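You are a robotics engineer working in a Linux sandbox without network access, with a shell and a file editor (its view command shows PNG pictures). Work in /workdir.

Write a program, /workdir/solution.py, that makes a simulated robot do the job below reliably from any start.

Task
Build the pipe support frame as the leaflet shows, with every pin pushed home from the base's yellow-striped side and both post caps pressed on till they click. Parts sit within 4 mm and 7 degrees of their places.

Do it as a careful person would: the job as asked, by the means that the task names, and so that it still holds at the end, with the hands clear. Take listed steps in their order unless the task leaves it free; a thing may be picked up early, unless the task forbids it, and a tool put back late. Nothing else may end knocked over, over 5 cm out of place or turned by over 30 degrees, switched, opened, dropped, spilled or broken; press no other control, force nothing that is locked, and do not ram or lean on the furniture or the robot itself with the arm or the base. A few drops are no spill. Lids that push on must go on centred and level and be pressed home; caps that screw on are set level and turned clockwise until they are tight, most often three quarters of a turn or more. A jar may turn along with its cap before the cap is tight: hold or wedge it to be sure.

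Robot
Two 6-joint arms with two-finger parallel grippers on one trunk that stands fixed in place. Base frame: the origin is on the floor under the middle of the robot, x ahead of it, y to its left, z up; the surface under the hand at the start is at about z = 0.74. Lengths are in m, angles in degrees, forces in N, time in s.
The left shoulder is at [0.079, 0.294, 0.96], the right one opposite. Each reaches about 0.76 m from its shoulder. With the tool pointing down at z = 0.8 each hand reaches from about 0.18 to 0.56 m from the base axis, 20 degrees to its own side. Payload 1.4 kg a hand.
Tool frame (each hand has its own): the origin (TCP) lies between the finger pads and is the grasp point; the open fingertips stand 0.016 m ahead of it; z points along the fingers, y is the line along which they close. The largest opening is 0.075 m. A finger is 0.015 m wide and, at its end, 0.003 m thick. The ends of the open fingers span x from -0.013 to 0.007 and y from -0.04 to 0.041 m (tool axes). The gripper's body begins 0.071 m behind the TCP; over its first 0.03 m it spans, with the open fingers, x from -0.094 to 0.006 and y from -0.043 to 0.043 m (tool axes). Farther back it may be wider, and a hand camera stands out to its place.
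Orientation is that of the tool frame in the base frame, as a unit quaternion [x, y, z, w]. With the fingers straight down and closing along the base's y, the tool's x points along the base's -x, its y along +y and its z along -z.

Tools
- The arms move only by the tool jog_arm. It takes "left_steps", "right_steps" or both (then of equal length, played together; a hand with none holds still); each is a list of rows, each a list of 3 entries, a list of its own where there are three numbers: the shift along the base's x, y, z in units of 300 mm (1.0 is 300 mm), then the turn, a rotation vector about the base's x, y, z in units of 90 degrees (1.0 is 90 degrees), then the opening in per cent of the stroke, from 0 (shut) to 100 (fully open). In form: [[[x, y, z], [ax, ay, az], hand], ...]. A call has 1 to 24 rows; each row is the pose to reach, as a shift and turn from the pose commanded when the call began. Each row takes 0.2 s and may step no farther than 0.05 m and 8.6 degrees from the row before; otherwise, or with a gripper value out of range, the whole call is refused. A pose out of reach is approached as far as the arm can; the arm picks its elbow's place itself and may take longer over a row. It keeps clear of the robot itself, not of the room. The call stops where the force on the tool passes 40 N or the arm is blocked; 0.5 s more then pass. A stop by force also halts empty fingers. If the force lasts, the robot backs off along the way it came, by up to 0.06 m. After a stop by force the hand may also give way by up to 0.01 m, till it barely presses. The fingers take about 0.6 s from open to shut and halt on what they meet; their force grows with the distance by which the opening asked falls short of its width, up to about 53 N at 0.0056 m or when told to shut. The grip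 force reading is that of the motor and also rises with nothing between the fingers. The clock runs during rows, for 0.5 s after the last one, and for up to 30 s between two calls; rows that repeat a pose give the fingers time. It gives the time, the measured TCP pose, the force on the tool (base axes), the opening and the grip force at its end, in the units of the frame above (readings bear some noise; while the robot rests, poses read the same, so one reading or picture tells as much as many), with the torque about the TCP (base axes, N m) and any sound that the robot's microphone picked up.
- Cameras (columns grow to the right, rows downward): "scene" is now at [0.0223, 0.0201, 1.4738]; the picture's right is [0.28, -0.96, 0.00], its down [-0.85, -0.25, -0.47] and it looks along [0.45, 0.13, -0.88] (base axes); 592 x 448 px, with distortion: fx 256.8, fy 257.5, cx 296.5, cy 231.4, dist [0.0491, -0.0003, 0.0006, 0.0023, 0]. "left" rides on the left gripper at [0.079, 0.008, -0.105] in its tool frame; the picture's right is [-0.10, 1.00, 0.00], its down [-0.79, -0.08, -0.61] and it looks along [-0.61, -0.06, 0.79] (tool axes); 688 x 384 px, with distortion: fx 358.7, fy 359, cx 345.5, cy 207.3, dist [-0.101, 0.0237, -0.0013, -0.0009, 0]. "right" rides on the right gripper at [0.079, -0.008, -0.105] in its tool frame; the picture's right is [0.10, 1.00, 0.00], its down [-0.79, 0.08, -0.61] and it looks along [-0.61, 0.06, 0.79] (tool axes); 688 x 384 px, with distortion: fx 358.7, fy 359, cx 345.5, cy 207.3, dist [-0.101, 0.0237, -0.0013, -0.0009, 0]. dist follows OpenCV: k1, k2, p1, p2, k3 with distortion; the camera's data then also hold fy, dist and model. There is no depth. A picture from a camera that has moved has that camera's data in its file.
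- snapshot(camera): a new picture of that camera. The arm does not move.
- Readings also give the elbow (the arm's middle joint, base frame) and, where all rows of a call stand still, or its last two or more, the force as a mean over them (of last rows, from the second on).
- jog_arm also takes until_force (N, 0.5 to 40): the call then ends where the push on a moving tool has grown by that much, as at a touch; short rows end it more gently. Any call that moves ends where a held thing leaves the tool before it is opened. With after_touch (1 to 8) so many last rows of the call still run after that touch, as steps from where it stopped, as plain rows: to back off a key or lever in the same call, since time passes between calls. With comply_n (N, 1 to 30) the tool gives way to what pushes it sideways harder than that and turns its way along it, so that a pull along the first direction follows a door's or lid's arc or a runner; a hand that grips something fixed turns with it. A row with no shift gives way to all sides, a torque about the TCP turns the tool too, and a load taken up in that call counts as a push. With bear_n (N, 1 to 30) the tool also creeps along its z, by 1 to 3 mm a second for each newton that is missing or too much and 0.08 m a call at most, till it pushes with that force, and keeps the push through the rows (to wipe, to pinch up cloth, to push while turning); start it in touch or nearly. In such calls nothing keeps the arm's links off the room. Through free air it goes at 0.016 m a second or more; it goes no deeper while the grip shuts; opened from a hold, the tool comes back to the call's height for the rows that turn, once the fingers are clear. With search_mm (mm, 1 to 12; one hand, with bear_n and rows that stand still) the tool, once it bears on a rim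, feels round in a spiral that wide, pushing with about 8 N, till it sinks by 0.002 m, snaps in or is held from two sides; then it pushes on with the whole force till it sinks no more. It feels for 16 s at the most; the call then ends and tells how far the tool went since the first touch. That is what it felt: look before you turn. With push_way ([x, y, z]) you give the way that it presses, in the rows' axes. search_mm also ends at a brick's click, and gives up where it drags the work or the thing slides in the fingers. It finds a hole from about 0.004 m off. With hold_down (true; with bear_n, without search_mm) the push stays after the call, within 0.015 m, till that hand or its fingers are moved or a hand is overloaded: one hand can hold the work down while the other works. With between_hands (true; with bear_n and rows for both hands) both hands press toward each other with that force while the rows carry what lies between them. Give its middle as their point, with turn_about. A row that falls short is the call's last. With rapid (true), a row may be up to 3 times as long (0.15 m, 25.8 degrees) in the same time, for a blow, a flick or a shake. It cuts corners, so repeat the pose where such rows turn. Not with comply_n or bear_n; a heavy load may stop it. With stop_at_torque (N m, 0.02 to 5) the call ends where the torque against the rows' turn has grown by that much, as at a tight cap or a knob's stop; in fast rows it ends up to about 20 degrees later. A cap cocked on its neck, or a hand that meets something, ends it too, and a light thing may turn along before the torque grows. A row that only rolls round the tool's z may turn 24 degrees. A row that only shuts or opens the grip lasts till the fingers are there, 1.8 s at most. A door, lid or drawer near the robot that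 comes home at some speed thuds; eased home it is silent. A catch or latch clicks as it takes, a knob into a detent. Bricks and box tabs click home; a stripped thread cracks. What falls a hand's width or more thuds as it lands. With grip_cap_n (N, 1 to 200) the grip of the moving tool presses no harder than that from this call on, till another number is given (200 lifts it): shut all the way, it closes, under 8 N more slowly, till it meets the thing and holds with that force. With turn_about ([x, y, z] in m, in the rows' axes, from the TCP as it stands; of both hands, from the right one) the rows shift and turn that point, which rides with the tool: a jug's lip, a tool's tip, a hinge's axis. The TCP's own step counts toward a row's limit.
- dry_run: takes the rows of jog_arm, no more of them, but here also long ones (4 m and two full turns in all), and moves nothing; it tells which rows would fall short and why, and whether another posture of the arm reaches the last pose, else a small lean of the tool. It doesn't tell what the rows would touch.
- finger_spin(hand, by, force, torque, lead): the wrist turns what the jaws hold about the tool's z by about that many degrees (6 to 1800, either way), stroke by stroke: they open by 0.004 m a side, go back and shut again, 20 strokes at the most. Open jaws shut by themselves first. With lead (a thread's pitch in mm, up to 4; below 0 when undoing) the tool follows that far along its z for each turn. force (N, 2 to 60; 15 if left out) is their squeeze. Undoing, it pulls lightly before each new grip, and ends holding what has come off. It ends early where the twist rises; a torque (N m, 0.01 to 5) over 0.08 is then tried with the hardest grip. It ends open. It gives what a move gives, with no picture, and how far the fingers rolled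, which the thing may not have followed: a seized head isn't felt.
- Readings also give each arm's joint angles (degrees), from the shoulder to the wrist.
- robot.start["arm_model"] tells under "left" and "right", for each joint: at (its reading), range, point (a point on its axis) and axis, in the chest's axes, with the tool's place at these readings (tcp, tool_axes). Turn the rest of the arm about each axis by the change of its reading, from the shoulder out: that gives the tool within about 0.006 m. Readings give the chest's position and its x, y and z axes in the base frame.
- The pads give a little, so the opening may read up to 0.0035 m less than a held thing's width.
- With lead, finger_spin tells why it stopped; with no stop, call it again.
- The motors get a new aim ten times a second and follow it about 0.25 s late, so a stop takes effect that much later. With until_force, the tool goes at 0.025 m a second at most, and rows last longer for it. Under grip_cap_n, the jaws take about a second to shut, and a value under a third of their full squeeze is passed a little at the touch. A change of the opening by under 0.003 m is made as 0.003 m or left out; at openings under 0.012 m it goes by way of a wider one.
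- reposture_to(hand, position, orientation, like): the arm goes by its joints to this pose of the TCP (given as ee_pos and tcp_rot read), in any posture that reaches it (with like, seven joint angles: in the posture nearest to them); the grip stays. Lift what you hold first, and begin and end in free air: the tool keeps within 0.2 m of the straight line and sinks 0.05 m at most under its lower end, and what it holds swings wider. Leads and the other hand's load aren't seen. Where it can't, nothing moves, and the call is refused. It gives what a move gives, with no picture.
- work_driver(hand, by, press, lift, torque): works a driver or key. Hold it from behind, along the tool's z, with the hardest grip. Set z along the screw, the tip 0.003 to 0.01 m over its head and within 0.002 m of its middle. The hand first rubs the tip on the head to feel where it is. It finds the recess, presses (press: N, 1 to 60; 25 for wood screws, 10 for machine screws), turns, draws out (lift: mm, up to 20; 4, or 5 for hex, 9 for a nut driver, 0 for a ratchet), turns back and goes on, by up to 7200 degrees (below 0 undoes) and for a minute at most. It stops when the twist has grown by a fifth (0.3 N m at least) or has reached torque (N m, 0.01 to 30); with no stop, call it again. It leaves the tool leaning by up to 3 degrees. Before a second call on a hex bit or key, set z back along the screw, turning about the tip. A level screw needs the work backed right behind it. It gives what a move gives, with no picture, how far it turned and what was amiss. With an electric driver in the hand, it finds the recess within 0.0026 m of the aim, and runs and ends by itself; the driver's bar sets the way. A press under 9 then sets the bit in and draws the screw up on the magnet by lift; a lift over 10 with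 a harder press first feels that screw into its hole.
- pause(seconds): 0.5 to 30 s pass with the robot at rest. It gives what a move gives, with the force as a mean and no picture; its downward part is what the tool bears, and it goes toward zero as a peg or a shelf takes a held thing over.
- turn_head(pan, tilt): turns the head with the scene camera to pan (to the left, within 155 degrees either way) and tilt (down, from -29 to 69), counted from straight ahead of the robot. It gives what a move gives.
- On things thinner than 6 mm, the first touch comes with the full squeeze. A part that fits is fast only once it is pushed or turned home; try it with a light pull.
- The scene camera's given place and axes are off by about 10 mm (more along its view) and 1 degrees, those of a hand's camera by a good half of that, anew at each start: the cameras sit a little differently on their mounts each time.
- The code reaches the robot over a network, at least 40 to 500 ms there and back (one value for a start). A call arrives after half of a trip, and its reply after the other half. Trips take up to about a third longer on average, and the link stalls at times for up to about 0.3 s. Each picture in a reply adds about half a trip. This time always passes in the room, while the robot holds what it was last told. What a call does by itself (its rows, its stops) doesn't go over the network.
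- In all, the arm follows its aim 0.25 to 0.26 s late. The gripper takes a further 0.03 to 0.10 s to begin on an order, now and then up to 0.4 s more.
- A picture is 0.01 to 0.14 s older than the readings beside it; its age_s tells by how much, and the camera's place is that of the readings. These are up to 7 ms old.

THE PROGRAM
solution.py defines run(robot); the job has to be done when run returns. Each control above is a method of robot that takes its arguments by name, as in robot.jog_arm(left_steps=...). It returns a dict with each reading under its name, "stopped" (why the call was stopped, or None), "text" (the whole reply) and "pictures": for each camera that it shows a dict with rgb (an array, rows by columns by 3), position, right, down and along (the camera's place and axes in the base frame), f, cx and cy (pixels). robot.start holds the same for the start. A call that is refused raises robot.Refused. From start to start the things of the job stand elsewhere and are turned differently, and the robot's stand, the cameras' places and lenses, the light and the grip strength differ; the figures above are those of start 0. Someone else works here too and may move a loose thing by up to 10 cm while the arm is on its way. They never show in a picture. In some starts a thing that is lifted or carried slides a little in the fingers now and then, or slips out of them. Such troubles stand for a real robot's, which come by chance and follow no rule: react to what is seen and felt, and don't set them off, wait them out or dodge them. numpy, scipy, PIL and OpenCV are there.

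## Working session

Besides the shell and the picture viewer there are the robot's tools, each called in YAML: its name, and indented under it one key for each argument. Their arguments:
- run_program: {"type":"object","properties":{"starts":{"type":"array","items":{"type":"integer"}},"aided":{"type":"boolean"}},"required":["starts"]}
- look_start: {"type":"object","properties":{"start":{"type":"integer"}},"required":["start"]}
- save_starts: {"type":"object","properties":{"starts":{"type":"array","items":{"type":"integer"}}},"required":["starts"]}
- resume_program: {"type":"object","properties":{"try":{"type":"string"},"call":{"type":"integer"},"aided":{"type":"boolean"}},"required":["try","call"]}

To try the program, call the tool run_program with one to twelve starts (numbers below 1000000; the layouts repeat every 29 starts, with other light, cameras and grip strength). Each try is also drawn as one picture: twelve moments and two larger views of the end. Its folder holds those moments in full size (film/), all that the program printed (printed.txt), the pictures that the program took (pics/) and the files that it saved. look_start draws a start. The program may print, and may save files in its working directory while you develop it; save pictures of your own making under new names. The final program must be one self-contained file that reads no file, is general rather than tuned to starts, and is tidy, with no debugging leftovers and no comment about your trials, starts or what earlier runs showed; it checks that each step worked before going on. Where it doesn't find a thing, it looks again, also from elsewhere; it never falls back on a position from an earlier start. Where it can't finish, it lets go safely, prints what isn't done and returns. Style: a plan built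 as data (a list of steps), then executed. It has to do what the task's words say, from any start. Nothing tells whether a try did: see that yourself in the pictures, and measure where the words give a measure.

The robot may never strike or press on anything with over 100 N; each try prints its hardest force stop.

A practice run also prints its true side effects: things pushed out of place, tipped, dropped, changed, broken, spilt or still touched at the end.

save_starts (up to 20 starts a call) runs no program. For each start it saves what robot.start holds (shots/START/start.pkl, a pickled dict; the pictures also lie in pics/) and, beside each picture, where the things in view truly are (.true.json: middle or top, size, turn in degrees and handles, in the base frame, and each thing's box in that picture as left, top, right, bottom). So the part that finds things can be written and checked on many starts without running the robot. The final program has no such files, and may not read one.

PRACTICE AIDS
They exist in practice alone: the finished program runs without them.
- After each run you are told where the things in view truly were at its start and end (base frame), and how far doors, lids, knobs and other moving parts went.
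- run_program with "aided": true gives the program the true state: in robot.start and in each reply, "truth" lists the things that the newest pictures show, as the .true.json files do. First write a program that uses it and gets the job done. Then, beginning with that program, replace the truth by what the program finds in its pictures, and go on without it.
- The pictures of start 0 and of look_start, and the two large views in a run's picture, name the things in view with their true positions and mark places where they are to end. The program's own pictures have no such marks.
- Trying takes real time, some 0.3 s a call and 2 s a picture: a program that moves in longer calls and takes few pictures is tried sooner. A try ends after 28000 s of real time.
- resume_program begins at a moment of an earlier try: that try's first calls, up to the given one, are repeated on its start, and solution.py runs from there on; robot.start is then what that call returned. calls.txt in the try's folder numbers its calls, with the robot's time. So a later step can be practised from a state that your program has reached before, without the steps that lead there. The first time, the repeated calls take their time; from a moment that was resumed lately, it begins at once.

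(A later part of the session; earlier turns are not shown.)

```bash
cd /workdir; cat runs/076_start527/printed.txt; echo ------; cat runs/076_start532/printed.txt; echo -----; cat runs/076_start538/printed.txt; wc -l src/*; df -h . | tail -1
```

```text
fit the pin at 30 mm in the left post: stopped in row 1 (left hand): the arm was blocked; the commanded pose is now the measured one
fit the pin at 30 mm in the left post: no place to put the pin down
fit the pin at 30 mm in the left post: no place to put the pin down
fit the pin at 30 mm in the left post: no place to put the pin down
fit the pin at 30 mm in the left post: no place to put the pin down
fit the pin at 30 mm in the left post: no place to put the pin down
fit the pin at 30 mm in the left post: no place to put the pin down
fit the pin at 30 mm in the left post: no place to put the pin down
clear the hands: no place to put the pin down
clear the hands: no place to put the pin down
clear the hands: no place to put the pin down
clear the hands: no place to put the pin down
clear the hands: no place to put the pin down
clear the hands: no place to put the pin down
clear the hands: no place to put the pin down
clear the hands: no place to put the pin down
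Not done: fit the pin at 30 mm in the left post; fit the pin at 30 mm in the right post; fit the pin at 65 mm in the left post; fit the pin at 65 mm in the right post; fit the lower crossbar; fit the cradle on the lower crossbar; fit the pin at 135 mm in the left post; fit the pin at 135 mm in the right post; fit the upper crossbar; fit the cradle on the upper crossbar; fit the cap on the left post; fit the cap on the right post; check the pin at 30 mm in the left post; check the pin at 30 mm in the right post; check the pin at 65 mm in the left post; check the pin at 65 mm in the right post; check the pin at 135 mm in the left post; check the pin at 135 mm in the right post; check the cradle on the lower crossbar; check the cradle on the upper crossbar; clear the hands
------
set the base up with its striped side to the robot: the left hand can't reach
fit the cap on the right post: a cap isn't where it was
fit the cap on the right post: no cap can be taken
fit the cap on the right post: no cap can be taken
fit the cap on the right post: no cap can be taken
fit the cap on the right post: no cap can be taken
fit the cap on the right post: no cap can be taken
fit the cap on the right post: no cap can be taken
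fit the cap on the right post: no cap can be taken
Not done: fit the cap on the right post; check the pin at 30 mm in the left post; check the pin at 30 mm in the right post; check the pin at 65 mm in the left post; check the pin at 65 mm in the right post; check the pin at 135 mm in the left post; check the pin at 135 mm in the right post; check the cradle on the lower crossbar; check the cradle on the upper crossbar; clear the hands
-----
set the base up with its striped side to the robot: the right hand has no room
set the base up with its striped side to the robot: the right hand has no room
set the base up with its striped side to the robot: the right hand has no room
set the base up with its striped side to the robot: the right hand has no room
set the base up with its striped side to the robot: the right hand has no room
set the base up with its striped side to the robot: the right hand has no room
set the base up with its striped side to the robot: the right hand has no room
The frame is built.
   126 src/10_geom.py
   134 src/20_shape.py
   177 src/25_parts.py
   117 src/27_robot.py
   187 src/30_fit.py
    74 src/40_belief.py
    91 src/45_space.py
   287 src/50_arm.py
   274 src/55_bench.py
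   187 src/60_grips.py
   243 src/62_find.py
   317 src/65_survey.py
   391 src/70_handle.py
   171 src/75_base.py
   406 src/78_build.py
    48 src/85_plan.py
  3230 total
/dev/vda        252G   19G   63G  23% /
```

```bash
cd /workdir; cat src/70_handle*
```

```text
# ---------------------------------------------------------------- taking parts up and putting them down

ON_TABLE = spread((1, 1, 0.2), (0.05, 0.05, 1))
GRIPPED = spread((1, 0.4, 1), (0.6, 1.2, 0.6))
CANTED = spread((2, 1, 2), (4, 2.4, 3))
SLID = spread((5, 0.5, 5), (1, 7, 1))
ROLLED = spread((4, 4, 2), (0.5, 0.5, 1))
LIFTS = np.array([shift(z=z) for z in (0.02, 0.012, 0.005)])
HANDY = 0.42
LAST_STRETCH = 8 * MM
JOLTS = np.array([pose(np.array((x, y, 0)) * MM, EZ * turn * DEG) for x, y, turn in
                  ((0, 0, 0), (6, 0, 3), (-6, 0, -3), (0, 6, -3), (0, -6, 3))])
SHOVE = 0.036
SHOVE_WAYS = np.array(turns_about(EZ, 16))[:, :3, 0]
SHOVE_GAPS = np.array([0, 4, 12, 18, 24, 30, 38]) * MM
SHOVE_TOOLS = np.array([tool_turn(yaw, lean) @ pose(-FINGERTIP)
                        for yaw in range(-150, 181, 30) for lean in (-24, -12, 0, 25, 50)])


@dataclass
class Grasp:
    """A way to take a part: the indices are those of pick_costs."""
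    cost: float
    arm: Arm
    part: Thing
    cants: np.ndarray
    hold: int
    twin: int
    cant: int
    way: int


def carrying_cants(part):
    return LEVEL if part.kind == "pin" else CANTS


def drags(place):
    """Short shifts that bring a part nearer to where the hands work best, the most telling first."""
    way = np.sign(HANDY - place[0, 3])
    return np.array([shift(way * length * np.cos(turn * DEG), length * np.sin(turn * DEG))
                     for length in (0.036, 0.026, 0.016) for turn in (0, -40, 40)])


def handles(part, place):
    """The points at which a part is best shoved, by a fingertip behind them or hooked in."""
    for limits in part.shape.bulk:
        middle = apply(place, limits.mean(axis=1))
        for height in (-2 * MM, np.diff(limits).min() / 2 - 7 * MM):
            yield np.r_[middle[:2], np.clip(middle[2] + height, TABLE + 3 * MM, TABLE + 0.035)]


class Handler:
    """Handles loose parts. While it is `tight` it makes do with less leeway round the hands."""

    def __init__(self, bench):
        self.bench, self.belief = bench, bench.belief
        self.work_area, self.tight = [], False

    def picks(self, arm, part, place, chosen, cants, but=()):
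        """pick_costs for a part, were it at place and some things not there. Holds that have failed cost more."""
        obstacles = self.bench.obstacles(arm, [part, *but], [(place, part.shape.bulk)], arms=False)
        grips = GRIPS[part.kind]
        costs = pick_costs(arm, grips, place, obstacles, chosen, cants, MM if self.tight else LEEWAY)
        tools = grips.twins @ grips.holds[:, None]
        for tool in (tool for hand, tool in part.tried if hand is arm):
            costs += 2 * np.exp(-(((tools - tool) * [2, 2, 2, 40]) ** 2).sum(axis=(2, 3)))[..., None, None]
        return costs

    def choose(self, part, later=None, place=None, but=(), cants=LEVEL):
        """The cheapest grasp of a part, given what each arm's holds cost later on, or None."""
        grasps, own = [], GRIPS[part.kind].costs
        place = self.bench.place(part) if place is None else place
        for arm, costs in (later or dict.fromkeys(self.bench.arms, 0 * own)).items():
            if np.isfinite(costs).any():
                total = self.picks(arm, part, place, np.isfinite(costs), cants, but)
                total += (costs + own)[:, None, None, None]
                grasps.append(Grasp(total.min(), arm, part, cants, *np.unravel_index(total.argmin(), total.shape)))
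        return min((grasp for grasp in grasps if np.isfinite(grasp.cost)), key=lambda grasp: grasp.cost, default=None)

    def approach(self, grasp):
        """The tool's poses from the grasp outwards."""
        grips = GRIPS[grasp.part.kind]
        sweeps = pick_sweeps(self.bench.place(grasp.part), grips.holds[[grasp.hold]], grips.twins, grasp.cants)
        return sweeps[0, grasp.twin, grasp.cant, grasp.way]

    def is_upright_cap(self, part):
        return part.kind == "cap" and self.bench.place(part)[2, 2] > 0.9

    def suppose_upturned(self, cap):
        place = self.bench.place(cap) @ RESTS["cap"][1]
        self.bench.put(cap, None, place, in_axes(place, 9 * ON_TABLE))

    def feel_top(self, grasp):
        """Pinches the top of a cap, which looks much the same either way up, to make sure that it is the wide head."""
        arm, tool, opening = grasp.arm, self.approach(grasp)[0], grasp.arm.opening
        top = apply(self.bench.place(grasp.part), CAP_HEIGHT * MM * EZ)
        arm.settle(shift(z=top[2] - 5 * MM - apply(tool, FINGER_END)[:, 2].min()) @ tool, 0.8)
        arm.set_grip(0, touching=True)
        width = arm.width
        arm.set_grip(opening, touching=True)
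        if abs(width - PLUG_WIDTH) < 7.5:
            self.suppose_upturned(grasp.part)
            raise Setback("a cap stands on its head")

    def check_side(self, arm, bar):
        """Makes sure that a bar lies on its side as believed, since an upright one looks much the same."""
        picture, place = self.bench.lenses[arm.name], self.bench.place(bar)
        upright = flat_pose(*apply(place, BAR_HEIGHT / 2 * MM * EZ)[:2], heading(place))
        back = inverse(self.bench.eye(picture).mean)
        fits = (fit(picture, bar.shape, back @ rest, in_axes(rest, ROLLED)) for rest in (place, upright))
        for_side, for_upright = (found.evidence(SUPPORT["bar"]) for found in fits)
        if for_upright > for_side + CONVINCING:
            self.bench.put(bar, None, upright, in_axes(upright, 9 * ON_TABLE))
            bar.lie, bar.tried = LIES["bar"][0], []
            raise Setback("a bar stands upright after all")

    def confirm(self, arm, part):
        """Measures a part that is about to be taken, and makes sure that it still lies as the grasp was planned."""
        before = self.bench.place(part)
        self.belief.loosen(part, in_axes(before, ON_TABLE))
        if not self.bench.look(arm, part, in_axes(before, NUDGED / (16 if part.kind == "pin" else 1))):
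            if self.is_upright_cap(part):
                self.suppose_upturned(part)
                if self.bench.look(arm, part, in_axes(before, NUDGED / 9)):
                    raise Setback("a cap stands on its head")
            part.credit = -1
            raise Setback(f"a {part.kind} isn't where it was")
        distance, angle = gap(before, self.bench.place(part))
        if distance > 0.01 or angle > 8:
            part.tried = []
            raise Setback(f"a {part.kind} has moved")
        if part.kind == "bar" and abs(before[2, 2]) < 0.7:
            self.check_side(arm, part)

    def close_on(self, grasp):
        """Shuts the fingers on a part; gives by what step the pads are off their aim."""
        arm, part, grips = grasp.arm, grasp.part, GRIPS[grasp.part.kind]
        self.bench.other(arm).park()
        part.tried.append((arm, grips.twins[grasp.twin] @ grips.holds[grasp.hold]))
        roomy = arm.room(self.bench.obstacles(arm), arm.solve(self.approach(grasp)[3:]), STROKE)[0] > 8 * MM
        arm.reopen(STROKE if roomy else grips.widths[grasp.hold] + PLAY)
        arm.travel(self.approach(grasp)[3])
        self.confirm(arm, part)
        arm.opening = grips.widths[grasp.hold] + PLAY
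        arm.glide(self.approach(grasp)[3])
        arm.glide(self.approach(grasp)[2])
        if self.bench.measure(self.bench.snap(arm), part) is False:
            self.confirm(arm, part)
        arm.glide(self.approach(grasp)[1], 4)
        if self.is_upright_cap(part):
            self.feel_top(grasp)
        arm.settle(self.approach(grasp)[0], 0.8)
        off = step_between(self.approach(grasp)[0] @ pose(PAD), arm.tool @ pose(PAD))
        if np.linalg.norm(off[:3]) > 4 * MM:
            self.bench.bumped([arm])
            raise Setback(f"something keeps the fingers off a {part.kind}")
        arm.set_grip(0, touching=True)
        return off

    def take(self, grasp):
        """Grips a part and lifts it."""
        arm, part, grips = grasp.arm, grasp.part, GRIPS[grasp.part.kind]
        off = self.close_on(grasp)
        if abs(arm.width - grips.widths[grasp.hold]) > 5:
            raise Setback(f"the {part.kind} isn't between the fingers")
        hold = nudge(grips.holds[grasp.hold] @ pose(PAD), off * [1, 0, 1, 0, 1, 0]) @ pose(-PAD)
        self.lift(arm, part, hold, CANTED if grasp.cant else GRIPPED)
        part.tried.pop()

    def pluck(self, grasp):
        """Takes up a part by feel alone, with the fingers wide open."""
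        arm = grasp.arm
        self.bench.other(arm).park()
        arm.reopen(STROKE)
        arm.travel(self.approach(grasp)[3])
        arm.glide(self.approach(grasp)[0], 4)
        arm.set_grip(0, touching=True)
        self.lift(arm, grasp.part, GRIPS[grasp.part.kind].holds[grasp.hold], SLID)

    def lift(self, arm, part, hold, doubt):
        self.bench.put(part, arm, inverse(hold), spread(0, 0))
        self.loosen_load(arm, doubt)
        for lifted in LIFTS @ arm.tool:
            if joint_slack(arm.solve(lifted)) > 1:
                arm.glide(lifted, 5)
                break
        arm.withdraw()
        self.check_load(arm, [self.bench.snap(arm)])

    def about_pads(self, arm, cov):
        """A covariance of the load's pose in the fingers, given in tool axes about the pads, in the load's axes."""
        to_load = adjoint(inverse(self.belief.means[arm.load]) @ pose(PAD))
        return to_load @ cov @ to_load.T

    def loosen_load(self, arm, cov):
        self.belief.loosen(arm.load, self.about_pads(arm, cov))

    def check_load(self, arm, pictures):
        """Measures how the load sits in the fingers, where it may have slid; gives whether it sits as it did."""
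        if arm.width < 8:
            raise Setback(f"the {arm.load.kind} has slipped out")
        self.loosen_load(arm, SLID / 400)
        slid = self.bench.follow(pictures, arm.load, self.about_pads(arm, SLID))
        return any([self.bench.measure(picture, arm.load) for picture in pictures]) and not slid

    def elbow_room(self, part, places, avoid=()):
        """How far a part at some places would be from other things and boxes, the stand and the table's edges."""
        others = self.bench.bodies(thing for thing in self.bench.things if thing is not part)
        obstacles = Obstacles([(shift(0.03, 0, -0.05), ROOM[:1]), *self.bench.keep_out, *others, *avoid])
        corners = np.vstack([list(itertools.product(*limits)) for limits in part.shape.bulk])
        flat = places.reshape(-1, 4, 4)
        room = self.bench.table_room(apply(flat, corners)).min(axis=1) + 0.01
        room[room > 0] = np.minimum(room[room > 0], obstacles.room([(flat[room > 0], part.shape.skin, 0)]))
        return room.reshape(places.shape[:-2])

    def spots(self, part, rest, avoid):
        """Free places for a part to rest in, by spot and turn; the spots nearest to it come first."""
        here = self.bench.place(part)[:3, 3]
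        grid = np.array([(x, y, TABLE) for x in np.arange(0.21, 0.64, 0.02) for y in np.arange(-0.6, 0.6, 0.02)])
        grid = grid[np.argsort(np.linalg.norm(grid - here, axis=1))]
        places = shifts(grid)[:, None] @ np.array(turns_about(EZ, 8)) @ rest
        found, free = [], self.elbow_room(part, places, avoid) > 0.022
        for i in np.flatnonzero(free.any(axis=1)):
            if all(np.linalg.norm(grid[i] - grid[j]) > 0.055 or (free[i] & ~free[j]).any() for j in found):
                found.append(i)
        return [places[i][free[i]] for i in found]

    def set_down(self, arm, place):
        """Puts the load down on the table."""
        part = arm.load
        arm.travel(shift(z=HOVER + LAST_STRETCH) @ place @ inverse(self.belief.means[part]))
        self.check_load(arm, [self.bench.snap(arm)])
        goal = place @ inverse(self.belief.means[part])
        arm.glide(shift(z=LAST_STRETCH) @ goal)
        arm.probe(goal, -EZ, np.arange(4, -16, -2.5) * MM, [PAD])
        arm.set_grip(arm.width + 12)
        self.bench.put(part, None, place, in_axes(place, 4 * ON_TABLE))
        arm.withdraw()
        arm.reopen(STROKE)
        self.bench.look(arm, part, in_axes(place, NUDGED / 9))

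    def move(self, part, rests, suits=None, avoid=()):
        """Moves a part to the nearest free place that suits(place); gives whether there is one that a hand can do."""
        grips, here, cants = GRIPS[part.kind], self.bench.place(part), carrying_cants(part)
        picks = {arm: self.picks(arm, part, here, grips.every, cants).min(axis=(1, 2, 3)) + grips.costs
                 for arm in self.bench.arms}
        arms = sorted((arm for arm in picks if np.isfinite(picks[arm].min())), key=lambda arm: picks[arm].min())
        for rest, more, arm in itertools.product(rests, (self.work_area, []), arms):
            obstacles = self.bench.obstacles(arm, [part], arms=False)
            for places in self.spots(part, rest, [*avoid, *more])[:40]:
                later = put_costs(arm, grips, places, -EZ, LAST_STRETCH, obstacles, picks[arm] < picks[arm].min() + 5)
                totals = (later + picks[arm][:, None]).min(axis=0)
                for i in np.argsort(totals):
                    if np.isfinite(totals[i]) and (suits is None or suits(places[i])):
                        self.take(self.choose(part, {arm: later[:, i]}, cants=cants))
                        self.set_down(arm, places[i])
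                        return True
        return False

    def drag_out(self, part):
        """Drags a part out of a spot where the jaws can't close squarely on it; gives whether a hand can."""
        grasp = self.choose(part, cants=AWKWARD)
        if not grasp:
            return False
        arm, tools, opening = grasp.arm, self.approach(grasp), GRIPS[part.kind].widths[grasp.hold] + PLAY
        pads, steps = pose(apply(tools[0], PAD)), drags(self.bench.place(part))
        moves = steps @ pads @ spin(EZ, AWKWARD[grasp.cant, 1]) @ inverse(pads)
        obstacles = self.bench.obstacles(arm, [part], arms=False)
        free = obstacles.room([(shift(z=0.008) @ moves @ self.bench.place(part), part.shape.skin, 0)]) > 0.007
        free &= np.isfinite(arm.rate(steps[:, None] @ tools, obstacles, opening))
        if free.any():
            self.close_on(grasp)
            arm.glide(steps[free][0] @ arm.tool, 4, touching=True)
            arm.set_grip(opening)
            place = moves[free][0] @ self.bench.place(part)
            self.bench.put(part, None, place, in_axes(place, 9 * ON_TABLE))
            arm.withdraw()
            self.bench.look(arm, part, in_axes(place, NUDGED / 9))
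        return free.any()

    def free(self, part):
        """Makes a part that no hand can take free to be taken; gives whether there was anything to do."""
        others = [other for other in self.bench.things if other.loose and other is not part]
        place = self.bench.place(part)
        if self.choose(part, cants=carrying_cants(part)):
            return False
        grasp, room = self.choose(part, but=others, cants=carrying_cants(part)), []
        if not grasp:
            if self.drag_out(part):
                return True
            grasp, room = self.choose(part, but=others, cants=AWKWARD), [(drags(place)[0] @ place, part.shape.bulk)]
        room = room + grasp.arm.swept(self.approach(grasp)) if grasp else []
        in_the_way = [other for other in self.bench.loose_in(room) if other is not part]
        in_the_way.sort(key=lambda other: gap(self.bench.place(other), place)[0])
        return any(self.move(other, RESTS[other.kind][:2], avoid=room) for other in in_the_way)

    def shoves(self, part):
        """The ways to shove a part towards more room: each one's cost, its arm, and its poses from the end back."""
        place = self.bench.place(part)
        ahead = shifts(SHOVE * SHOVE_WAYS[:, None] * np.array([0, 0.5, 1, 2])[:, None]) @ place
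        rooms = self.elbow_room(part, ahead)
        merits = (rooms - 0.3 * np.abs(ahead[..., 0, 3] - HANDY)) @ [-3, 1, 1, 1]
        good = (merits > 5 * MM) & (rooms[:, 1:3].min(axis=1) > min(rooms[0, 0], 0) - 2 * MM)
        walls = np.array([np.sort(solid.corners, axis=0)[[0, -1]].T for solid in part.shape.solids])
        for (way, merit), arm in itertools.product(zip(SHOVE_WAYS[good], merits[good]), self.bench.arms):
            others, with_part = (self.bench.obstacles(arm, [part], more, arms=False) for more in ([], [(place, walls)]))
            for point, behind in itertools.product(handles(part, place), SHOVE_GAPS):
                tools = pose(point - behind * way) @ SHOVE_TOOLS
                runs = ways_out(tools, 0.04)[:, 2]
                strokes = shifts(way * np.linspace(max(behind, 0.022) + SHOVE / 2, 0.01, 3)[:, None]) @ tools[:, None]
                costs = arm.rate(runs, with_part, 0, MM)
                if np.isfinite(costs.min()):
                    costs += arm.rate(strokes, others, 0, MM) + 50 * (behind + point[2] - merit)
                    best = costs.argmin()
                    if np.isfinite(costs[best]):
                        yield costs[best], arm, strokes[best, 0], *runs[best, ::3]

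    def shove_out(self, parts):
        """Shoves one of some parts out of a spot where no hand can take it. They all need another look then."""
        for part in parts:
            part.distrust()
        for part in parts:
            shoves = [] if self.choose(part) else self.shoves(part)
            if best := min(shoves, key=lambda shove: shove[0], default=None):
                _, arm, end, start, hover = best
                self.bench.other(arm).park()
                arm.reopen(0)
                arm.travel(hover)
                arm.retreat = hover
                arm.glide(start, 4)
                arm.glide(end, 4, touching=True)
                self.bench.put(part, None, pose(SHOVE * unit((end - start)[:3, 3])) @ self.bench.place(part), NUDGED)
                arm.retreat = end @ inverse(start) @ hover
                return

    def clear(self, bodies, but=()):
        """Moves the loose parts, but for some, out of some boxes."""
        for _ in range(12):
            in_the_way = [part for part in self.bench.loose_in(bodies) if part not in but]
            if not in_the_way:
                return
            in_the_way.sort(key=lambda part: -np.ptp(part.shape.skin, axis=0).max())
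            if not any(self.move(part, RESTS[part.kind][:2], avoid=bodies) for part in in_the_way):
                if not any(self.free(part) for part in in_the_way):
                    break
        self.shove_out(in_the_way)
        raise Setback(f"a {in_the_way[0].kind} can't be moved out of the way")

    def suits(self, part, later, place):
        """Whether a part that is put down at about place can be taken with a hold that will do later on."""
        middle = pose(place[:3, 3])
        return all(self.choose(part, later, jolted) for jolted in middle @ JOLTS @ inverse(middle) @ place)

    def righter_rests(self, part):
        """The ways to rest that are more upright than the way a part lies."""
        return [rest for rest in RESTS[part.kind] if rest[2, 2] > self.bench.place(part)[2, 2] + 0.5]

    def ready_to_right(self, part):
        """Moves a part to where a hand can take it so as to lay it more upright; gives whether it has."""
        grips = GRIPS[part.kind]
        places = [place for rest in self.righter_rests(part) for turned in self.spots(part, rest, [])[:40:6]
                  for place in turned]
        if not places:
            return False
        later = {arm: put_costs(arm, grips, np.array(places), -EZ, LAST_STRETCH,
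                                self.bench.obstacles(arm, [part], arms=False), grips.every).min(axis=1)
                 for arm in self.bench.arms}
        return self.move(part, RESTS[part.kind], partial(self.suits, part, later))

    def lay_anew(self, parts, later):
        """Makes a step to lay one of some parts so that a hold suits both there and later on; gives whether it has."""
        if not any(np.isfinite(costs).any() for costs in later.values()):
            return False
        remedies = (lambda part: self.move(part, RESTS[part.kind], partial(self.suits, part, later)),
                    lambda part: self.move(part, self.righter_rests(part)), self.ready_to_right, self.free)
        return any(remedy(part) for remedy in remedies for part in parts)

    def unload(self, arm):
        """Puts down what the hand holds, in any way that it can rest, or else tilted as it is."""
        part, hold = arm.load, inverse(self.belief.means[arm.load])
        obstacles, tilted = self.bench.obstacles(arm), pose(turn=self.bench.place(part)[:3, :3])
        rests = [*RESTS[part.kind], shift(z=-apply(tilted, part.shape.skin)[:, 2].min()) @ tilted]
        for rest, avoid, least in itertools.product(rests, (self.work_area, []), (LEEWAY, 0)):
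            for places in self.spots(part, rest, avoid):
                places = (places[:, None] @ GRIPS[part.kind].twins).reshape(-1, 4, 4)
                costs = arm.rate(put_sweeps(places, -EZ, LAST_STRETCH, hold[None])[0], obstacles, arm.width + 10, least)
                if np.isfinite(costs.min()):
                    return self.set_down(arm, places[costs.argmin()])
        raise Setback(f"no place to put the {part.kind} down")
```

```bash
cd /workdir; cat src/50_arm*; cat src/85_plan*
```

```text
# ---------------------------------------------------------------- an arm

class Setback(Exception):
    """A step didn't go as planned; it may be tried again."""


WOBBLE = spread(0.6, 0.1)
MARGIN = 0.025
LEEWAY = 2.5 * MM
HELD_UP = 8
TRUNK = Obstacles([(np.eye(4), ROOM[:3]), (np.eye(4), SHOULDERS)])


class Arm:
    """One arm. Its poses are true ones: the belief holds the flaws by which its readings differ.

    The joints trail their command, so they are commanded past the posture that is wanted, by `trim`.
    """

    def __init__(self, bench, name, side):
        self.bench, self.belief, self.name, self.side = bench, bench.belief, name, side
        rest = rest_frames(side)
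        self.links = np.array([rest[0], *(inverse(rest[:-1]) @ rest[1:])])
        into = inverse(rest) @ shift(y=0.3 * side)
        self.limbs = [(joint, apply(into[joint], beads(a, b, 0.7 * radius) * MM), radius * MM)
                      for joint, a, b, radius in LIMBS]
        self.upper_arm = Obstacles([(into[1], UPPER_ARM)])
        self.reading = self.joints = self.command = self.width = self.load = self.retreat = None
        self.trim, self.trail = np.zeros(6), np.zeros((0, 6))
        self.opening = STROKE
        self.parking = shift(0.16, 0.5 * side, 1.0) @ tool_turn(60 * side, 10)
        self.belief.set((self, 0), np.eye(4), spread(14, (1, 1, 0.6)))
        for joint, offset in enumerate((0.7, 0.7, 3.5, 3, 3), start=1):
            self.belief.set((self, joint), np.eye(4), spread(0.6, (0.1, 0.1, offset)))
        self.belief.set((self, "wobble"), np.eye(4), WOBBLE)
        self.belief.set((self, "camera"), MOUNTS[name], spread((3.5, 3.5, 7), 0.6))

    def take_in(self, reply):
        self.reading = pose(reply[self.name + "_ee_pos"], Rotation.from_quat(reply[self.name + "_tcp_rot"]).as_matrix())
        self.width = reply[self.name + "_width"] / MM
        before, self.joints = self.joints, joints_for(self.side, self.reading[None])[0]
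        if before is not None:
            self.belief.fade((self, "wobble"), np.exp(-np.linalg.norm(self.joints - before) / 15), WOBBLE)

    def guess(self):
        """The tool's pose."""
        guess = self.belief.fixed(np.eye(4))
        for joint, angle in enumerate(self.joints - REST):
            guess = guess @ self.links[joint] @ self.belief[self, joint] @ spin(EZ, angle)
        return guess @ self.belief[self, "wobble"] @ self.links[6]

    def camera(self):
        return self.guess() @ self.belief[self, "camera"]

    def frames(self, joints):
        means = self.belief.means
        flawed = [self.links[joint] @ means[self, joint] for joint in range(6)]
        return chain(flawed + [means[self, "wobble"] @ self.links[6]], joints)

    @property
    def tool(self):
        return self.frames(self.joints)[0, 6]

    def readings(self, joints):
        return chain(self.links, joints)[:, 6]

    def solve(self, tools):
        """The joint readings at which the tool truly takes these poses."""
        shape, tools = tools.shape[:-2], tools.reshape(-1, 4, 4)
        joints = joints_for(self.side, tools)
        for _ in range(5):
            joints = joints_for(self.side, self.readings(joints) @ inverse(self.frames(joints)[:, 6]) @ tools)
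        return joints.reshape(*shape, 6)

    def clouds(self, frames, opening, laden):
        """The arm, its hand and its load for some of its frames, as Obstacles.room takes them."""
        clouds = [(frames[:, joint], points, radius) for joint, points, radius in self.limbs]
        clouds.append((frames[:, 6], hand_skin(max(self.width, self.opening) if opening is None else opening), 0))
        if self.load and laden:
            clouds.append((frames[:, 6] @ self.belief.means[self.load], self.load.shape.skin, 0))
        return clouds

    def room(self, obstacles, joints, opening=None, laden=True):
        """The free room round the arm at these postures. Its controller keeps the hand off the robot as it is read."""
        true, as_read = self.frames(joints), chain(self.links, joints)
        return np.min([obstacles.room(self.clouds(true, opening, laden)), self.room_from_robot(true, opening, laden),
                       3 * (self.room_from_robot(as_read, opening, False) - 4 * MM)], axis=0)

    def room_from_robot(self, frames, opening, laden):
        hand, back = self.clouds(frames, opening, laden)[4:], inverse(frames[:, 1])
        return np.minimum(TRUNK.room(hand), self.upper_arm.room([(back @ frame, *balls) for frame, *balls in hand]))

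    def bodies(self, joints=None):
        """The arm and its hand as boxes, as Obstacles takes them."""
        frames = self.frames(self.joints if joints is None else joints)[0]
        bodies = [(frames[6], hand_shape(round(self.width)).bulk)]
        for joint, points, radius in self.limbs:
            along = points[-1] - points[0]
            turn = Rotation.align_vectors([along], [EZ])[0].as_matrix()
            bulk = [(-radius, radius), (-radius, radius), (-radius, np.linalg.norm(along) + radius)]
            bodies.append((frames[joint] @ pose(points[0], turn), np.array([bulk])))
        return bodies

    def swept(self, tools):
        """The boxes that the arm and its hand take up at some tool poses."""
        return [body for joints in self.solve(tools) for body in self.bodies(joints)]

    def rate(self, sweeps, obstacles, opening=None, least=LEEWAY, ample=10 * MM, laden=False):
        """What each of some runs of tool poses costs in nearness to obstacles and joint limits; inf if it can't be.

        Moves that are planned ahead, with some room at the least, also keep farther from the joints' limits.
        """
        joints = joints_for(self.side, sweeps.reshape(-1, 4, 4)).reshape(*sweeps.shape[:2], 6)
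        likely = joint_slack(joints).min(axis=1) > -12
        if likely.any():
            joints[likely] = self.solve(sweeps[likely])
        slack, elbow = joint_slack(joints).min(axis=1), joints[..., 2].min(axis=1)
        cost, reached = np.full(len(sweeps), np.inf), (slack > 3) & (elbow > STRETCHED) if least > 0 else slack > 1
        if reached.any():
            room = self.room(obstacles, joints[reached].reshape(-1, 6), opening, laden)
            room = room.reshape(reached.sum(), -1).min(axis=1)
            tight = np.clip((ample - room) / (ample - least), 0, None)
            strain = np.clip([1.5 - slack / 8, 1 + (STRETCHED - elbow) / 10], 0, None)[:, reached]
            cost[reached] = np.where(room > least, 3 * tight ** 2 + (strain ** 2).sum(axis=0), np.inf)
        return cost

    def rows(self, postures):
        """jog_arm's rows that lead through these postures."""
        start, readings = self.readings(self.command)[0], self.readings(postures + self.trim)
        turns = Rotation.from_matrix(readings[:, :3, :3] @ start[:3, :3].T).as_rotvec() / (90 * DEG)
        moves = (readings[:, :3, 3] - start[:3, 3]) / 0.3
        return [[move.tolist(), turn.tolist(), 100 * self.opening / STROKE] for move, turn in zip(moves, turns)]

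    @property
    def wanted(self):
        return self.command - self.trim

    def take_up_lag(self, free):
        """Trims the command by the joints' lag. In free air, lag beyond friction's is put down to the controller."""
        lag = self.command - self.joints
        self.trim = np.clip(lag, -FREE_LAG, FREE_LAG)
        if free:
            self.trim = np.where(np.abs(lag) > FREE_LAG, 0.3 * self.trim, lag)
            self.command = self.joints + self.trim

    def swing(self, goal, touching=False, rows=1):
        """Straight in joint angles to a posture."""
        for count in itertools.count(rows):
            postures = np.linspace(self.wanted, goal, count + 1)
            path = self.readings(postures)
            short = all(distance < 0.03 and angle < 6.5 for distance, angle in map(gap, path, path[1:]))
            if short and np.abs(postures[1] - postures[0]).max() < 7:
                return self.bench.jog({self: postures[1:]}, touching)

    def glide(self, goal, pace=10, touching=False):
        """In a straight line to a pose, at pace mm a row."""
        postures = self.solve(line_between(self.frames(self.wanted)[0, 6], goal, pace, 4))
        if joint_slack(postures[-1]) < min(0.5, joint_slack(self.joints)):
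            raise Setback(f"the {self.name} hand can't reach")
        return self.bench.jog({self: postures}, touching)

    def torques(self, posture, point, force):
        axes = self.frames(posture)[0, :6]
        return np.cross(axes[:, :3, 2], point - axes[:, :3, 3]) @ force

    def push(self, reply, way):
        """The force (N) with which the hand pushes along `way`, as a reply reads."""
        return -np.dot(reply[self.name + "_wrist_force"], way)

    def lean(self, tool, point, force):
        """Bears on what the hand touches at point with a force (N), so that the joints' give leaves the tool's pose."""
        posture = self.solve(tool)
        return self.swing(posture + self.torques(posture, point, force) / STIFFNESS, touching=True, rows=3)

    def settle(self, goal, within=0.6):
        """Glides to a pose again and again till the joints' friction lets the tool rest within so many mm."""
        for _ in range(6):
            distance, angle = gap(self.tool, goal)
            if distance < within * MM and angle < 0.7 * within:
                break
            self.glide(goal, 4)

    def short_of(self, goal, way, points):
        """How far the hindmost of some points (tool axes) lies short of its place with the tool at goal."""
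        return ((apply(goal, points) - apply(self.tool, points)) @ way).max()

    def run_up(self, goal, way, short):
        """Comes along `way` in small steps till it is so much short of goal, and again till it is dead on line."""
        for _ in range(3):
            for back in (7, 4.5, 2, 0):
                mark = pose(-way * (short + back * MM)) @ goal
                self.glide(mark, 4)
            if np.linalg.norm(np.cross((mark - self.tool)[:3, 3], way)) < 0.6 * MM:
                break

    def probe(self, goal, way, marks, points):
        """Goes along `way` through marks (m short of goal) till something holds it up; gives how far short it stays."""
        levers = self.torques(self.joints, self.tool[:3, 3], way)
        lag = np.clip(HELD_UP * (levers ** 2 / STIFFNESS).sum() * DEG, 2 * MM, 4 * MM)
        for mark in marks:
            push = self.push(self.glide(pose(-way * mark) @ goal, 4, touching=True), way)
            short = self.short_of(goal, way, points)
            if short - mark > lag or push > 2 * HELD_UP and short - mark > MM:
                self.glide(pose(-way * (short - lag / 3)) @ goal, 4, touching=True)
                break
        return short

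    def back_out(self):
        """Goes straight back to where the hand was last free."""
        goal, self.retreat = self.retreat, None
        self.glide(goal, 6, touching=True)

    def route(self, goal, more):
        """The postures at the corners of a way to a pose that keeps clear of everything known, and of more boxes."""
        ends = np.array([self.joints, self.solve(goal)])
        if joint_slack(ends[1]) < 1:
            raise Setback(f"the {self.name} hand can't reach")
        obstacles = self.bench.obstacles(self, more=more)
        rooms = self.room(obstacles, ends)
        if rooms[1] < -3 * MM:
            raise Setback(f"the {self.name} hand has no room")
        tools = np.array([self.tool, goal])
        raised = [shift(z=up) @ tool @ shift(z=-back) @ spin(EY, -pitch) for tool in tools
                  for up in (0, 0.04, 0.1, 0.16) for back in (0, 0.05, 0.1) for pitch in (0, 25)]
        trails = [way_out(end, partial(self.room, obstacles), self.bench.rng) for end in ends]
        hints = np.vstack([self.solve(np.array(raised)), self.solve(self.parking)[None], *trails, self.trail[-30:]])
        for margin in self.bench.caution * MARGIN * np.array([1, 0.6, 0.35, 0.2, 0.2, 0.15]):
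            def spare(joints):
                away = np.linalg.norm((joints[:, None] - ends) * LEVERS, axis=2)
                needed = np.minimum(rooms - 0.3 * np.abs(rooms) - 0.5 * MM + 4 * margin * away, margin).min(axis=1)
                return self.room(obstacles, joints) - needed

            route = find_route(*ends, hints, spare, self.bench.rng)
            if route is not None:
                self.trail = np.vstack([self.trail, ends[0], route])
                return route
        raise Setback(f"the {self.name} hand finds no free way")

    def travel(self, goal, more=()):
        """Goes to a pose, and plans its way anew if it strays from it."""
        for _ in range(3):
            for corner in self.route(goal, more):
                self.swing(corner)
                self.take_up_lag(free=True)
                if gap(self.tool, self.frames(corner)[0, 6])[0] > 0.018:
                    break
            else:
                return
        raise Setback(f"the {self.name} hand stops short")

    @property
    def parked(self):
        return gap(self.tool, self.parking)[0] < 0.03

    def park(self):
        """Takes the hand out of the other's way and out of the scene camera's view of the table."""
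        if not self.parked:
            self.travel(self.parking)

    def withdraw(self):
        """Backs the hand straight off whatever lies between or before its fingers."""
        sweeps = np.vstack([ways_out(self.tool[None], length)[0, :, 1:] for length in (0.06, 0.04, 0.02)])
        cost = self.rate(sweeps, self.bench.obstacles(self), least=-4 * MM, ample=20 * MM, laden=True)
        if np.isfinite(cost.min()):
            self.glide(sweeps[(cost + np.repeat((0, 1.5, 3), 3)).argmin(), -1])

    def set_grip(self, opening, touching=False):
        self.opening = min(opening, STROKE)
        self.swing(self.wanted, touching, rows=4)

    def reopen(self, opening):
        """Sets the empty fingers to another opening, after backing off from whatever they would meet on the way."""
        if abs(opening - self.opening) > 3:
            obstacles, widths = self.bench.obstacles(self), np.linspace(self.width, opening, 8)
            for _ in range(2):
                if min(self.room(obstacles, self.joints, width)[0] for width in widths) < 4 * MM:
                    self.withdraw()
            self.set_grip(opening)


def ways_out(tools, length):
    """For each tool pose, three straight runs away from it: backwards, upwards and between the two."""
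    back = -tools[:, None, :3, 2]
    ways = unit(back + np.array([0, 1, 100])[:, None] * EZ)
    return shifts(ways[:, :, None] * np.array([0, 0.25, 0.55, 1])[:, None] * length) @ tools[:, None, None]


# ---------------------------------------------------------------- the plan

@dataclass
class Step:
    name: str
    action: object
    recovery: tuple     # what is done before each new try
    tries: int = 8


def make_plan(builder, surveyor):
    afresh = builder.let_go, surveyor.look_round
    rebased = *afresh, builder.set_up_base
    return [Step("find the parts", surveyor.first_look, ()),
            Step("calibrate the arms", surveyor.calibrate, (builder.let_go, surveyor.first_look)),
            Step("look at each part from close by", surveyor.look_closer, afresh),
            Step("set the base up with its striped side to the robot", builder.set_up_base, afresh),
            Step("check the stripe", surveyor.check_stripe, rebased),
            *(Step(f"fit the {slot.name}", partial(builder.mount, slot), rebased) for slot in builder.slots),
            *(Step(f"check the {slot.name}", partial(builder.mount, slot), afresh)
              for kind in ("pin", "cradle") for slot in builder.slots if slot.kind == kind),
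            Step("clear the hands", builder.let_go, ())]


def attempt(step, setbacks):
    """Carries a step out, starting afresh after each setback; gives whether it is done."""
    for count in range(step.tries):
        try:
            for action in (*(step.recovery if count else ()), step.action):
                action()
            return True
        except setbacks as why:
            print(f"{step.name}: {why}")
    return False


def run(robot):
    bench = Bench(robot)
    plan = make_plan(Builder(bench, leaflet_slots()), Surveyor(bench))
    setbacks = Setback, robot.Refused, np.linalg.LinAlgError
    for index, step in enumerate(plan):
        if not attempt(step, setbacks):
            attempt(plan[-1], setbacks)
            print("Not done: " + "; ".join(step.name for step in plan[index:]))
            return
    print("The frame is built.")
```

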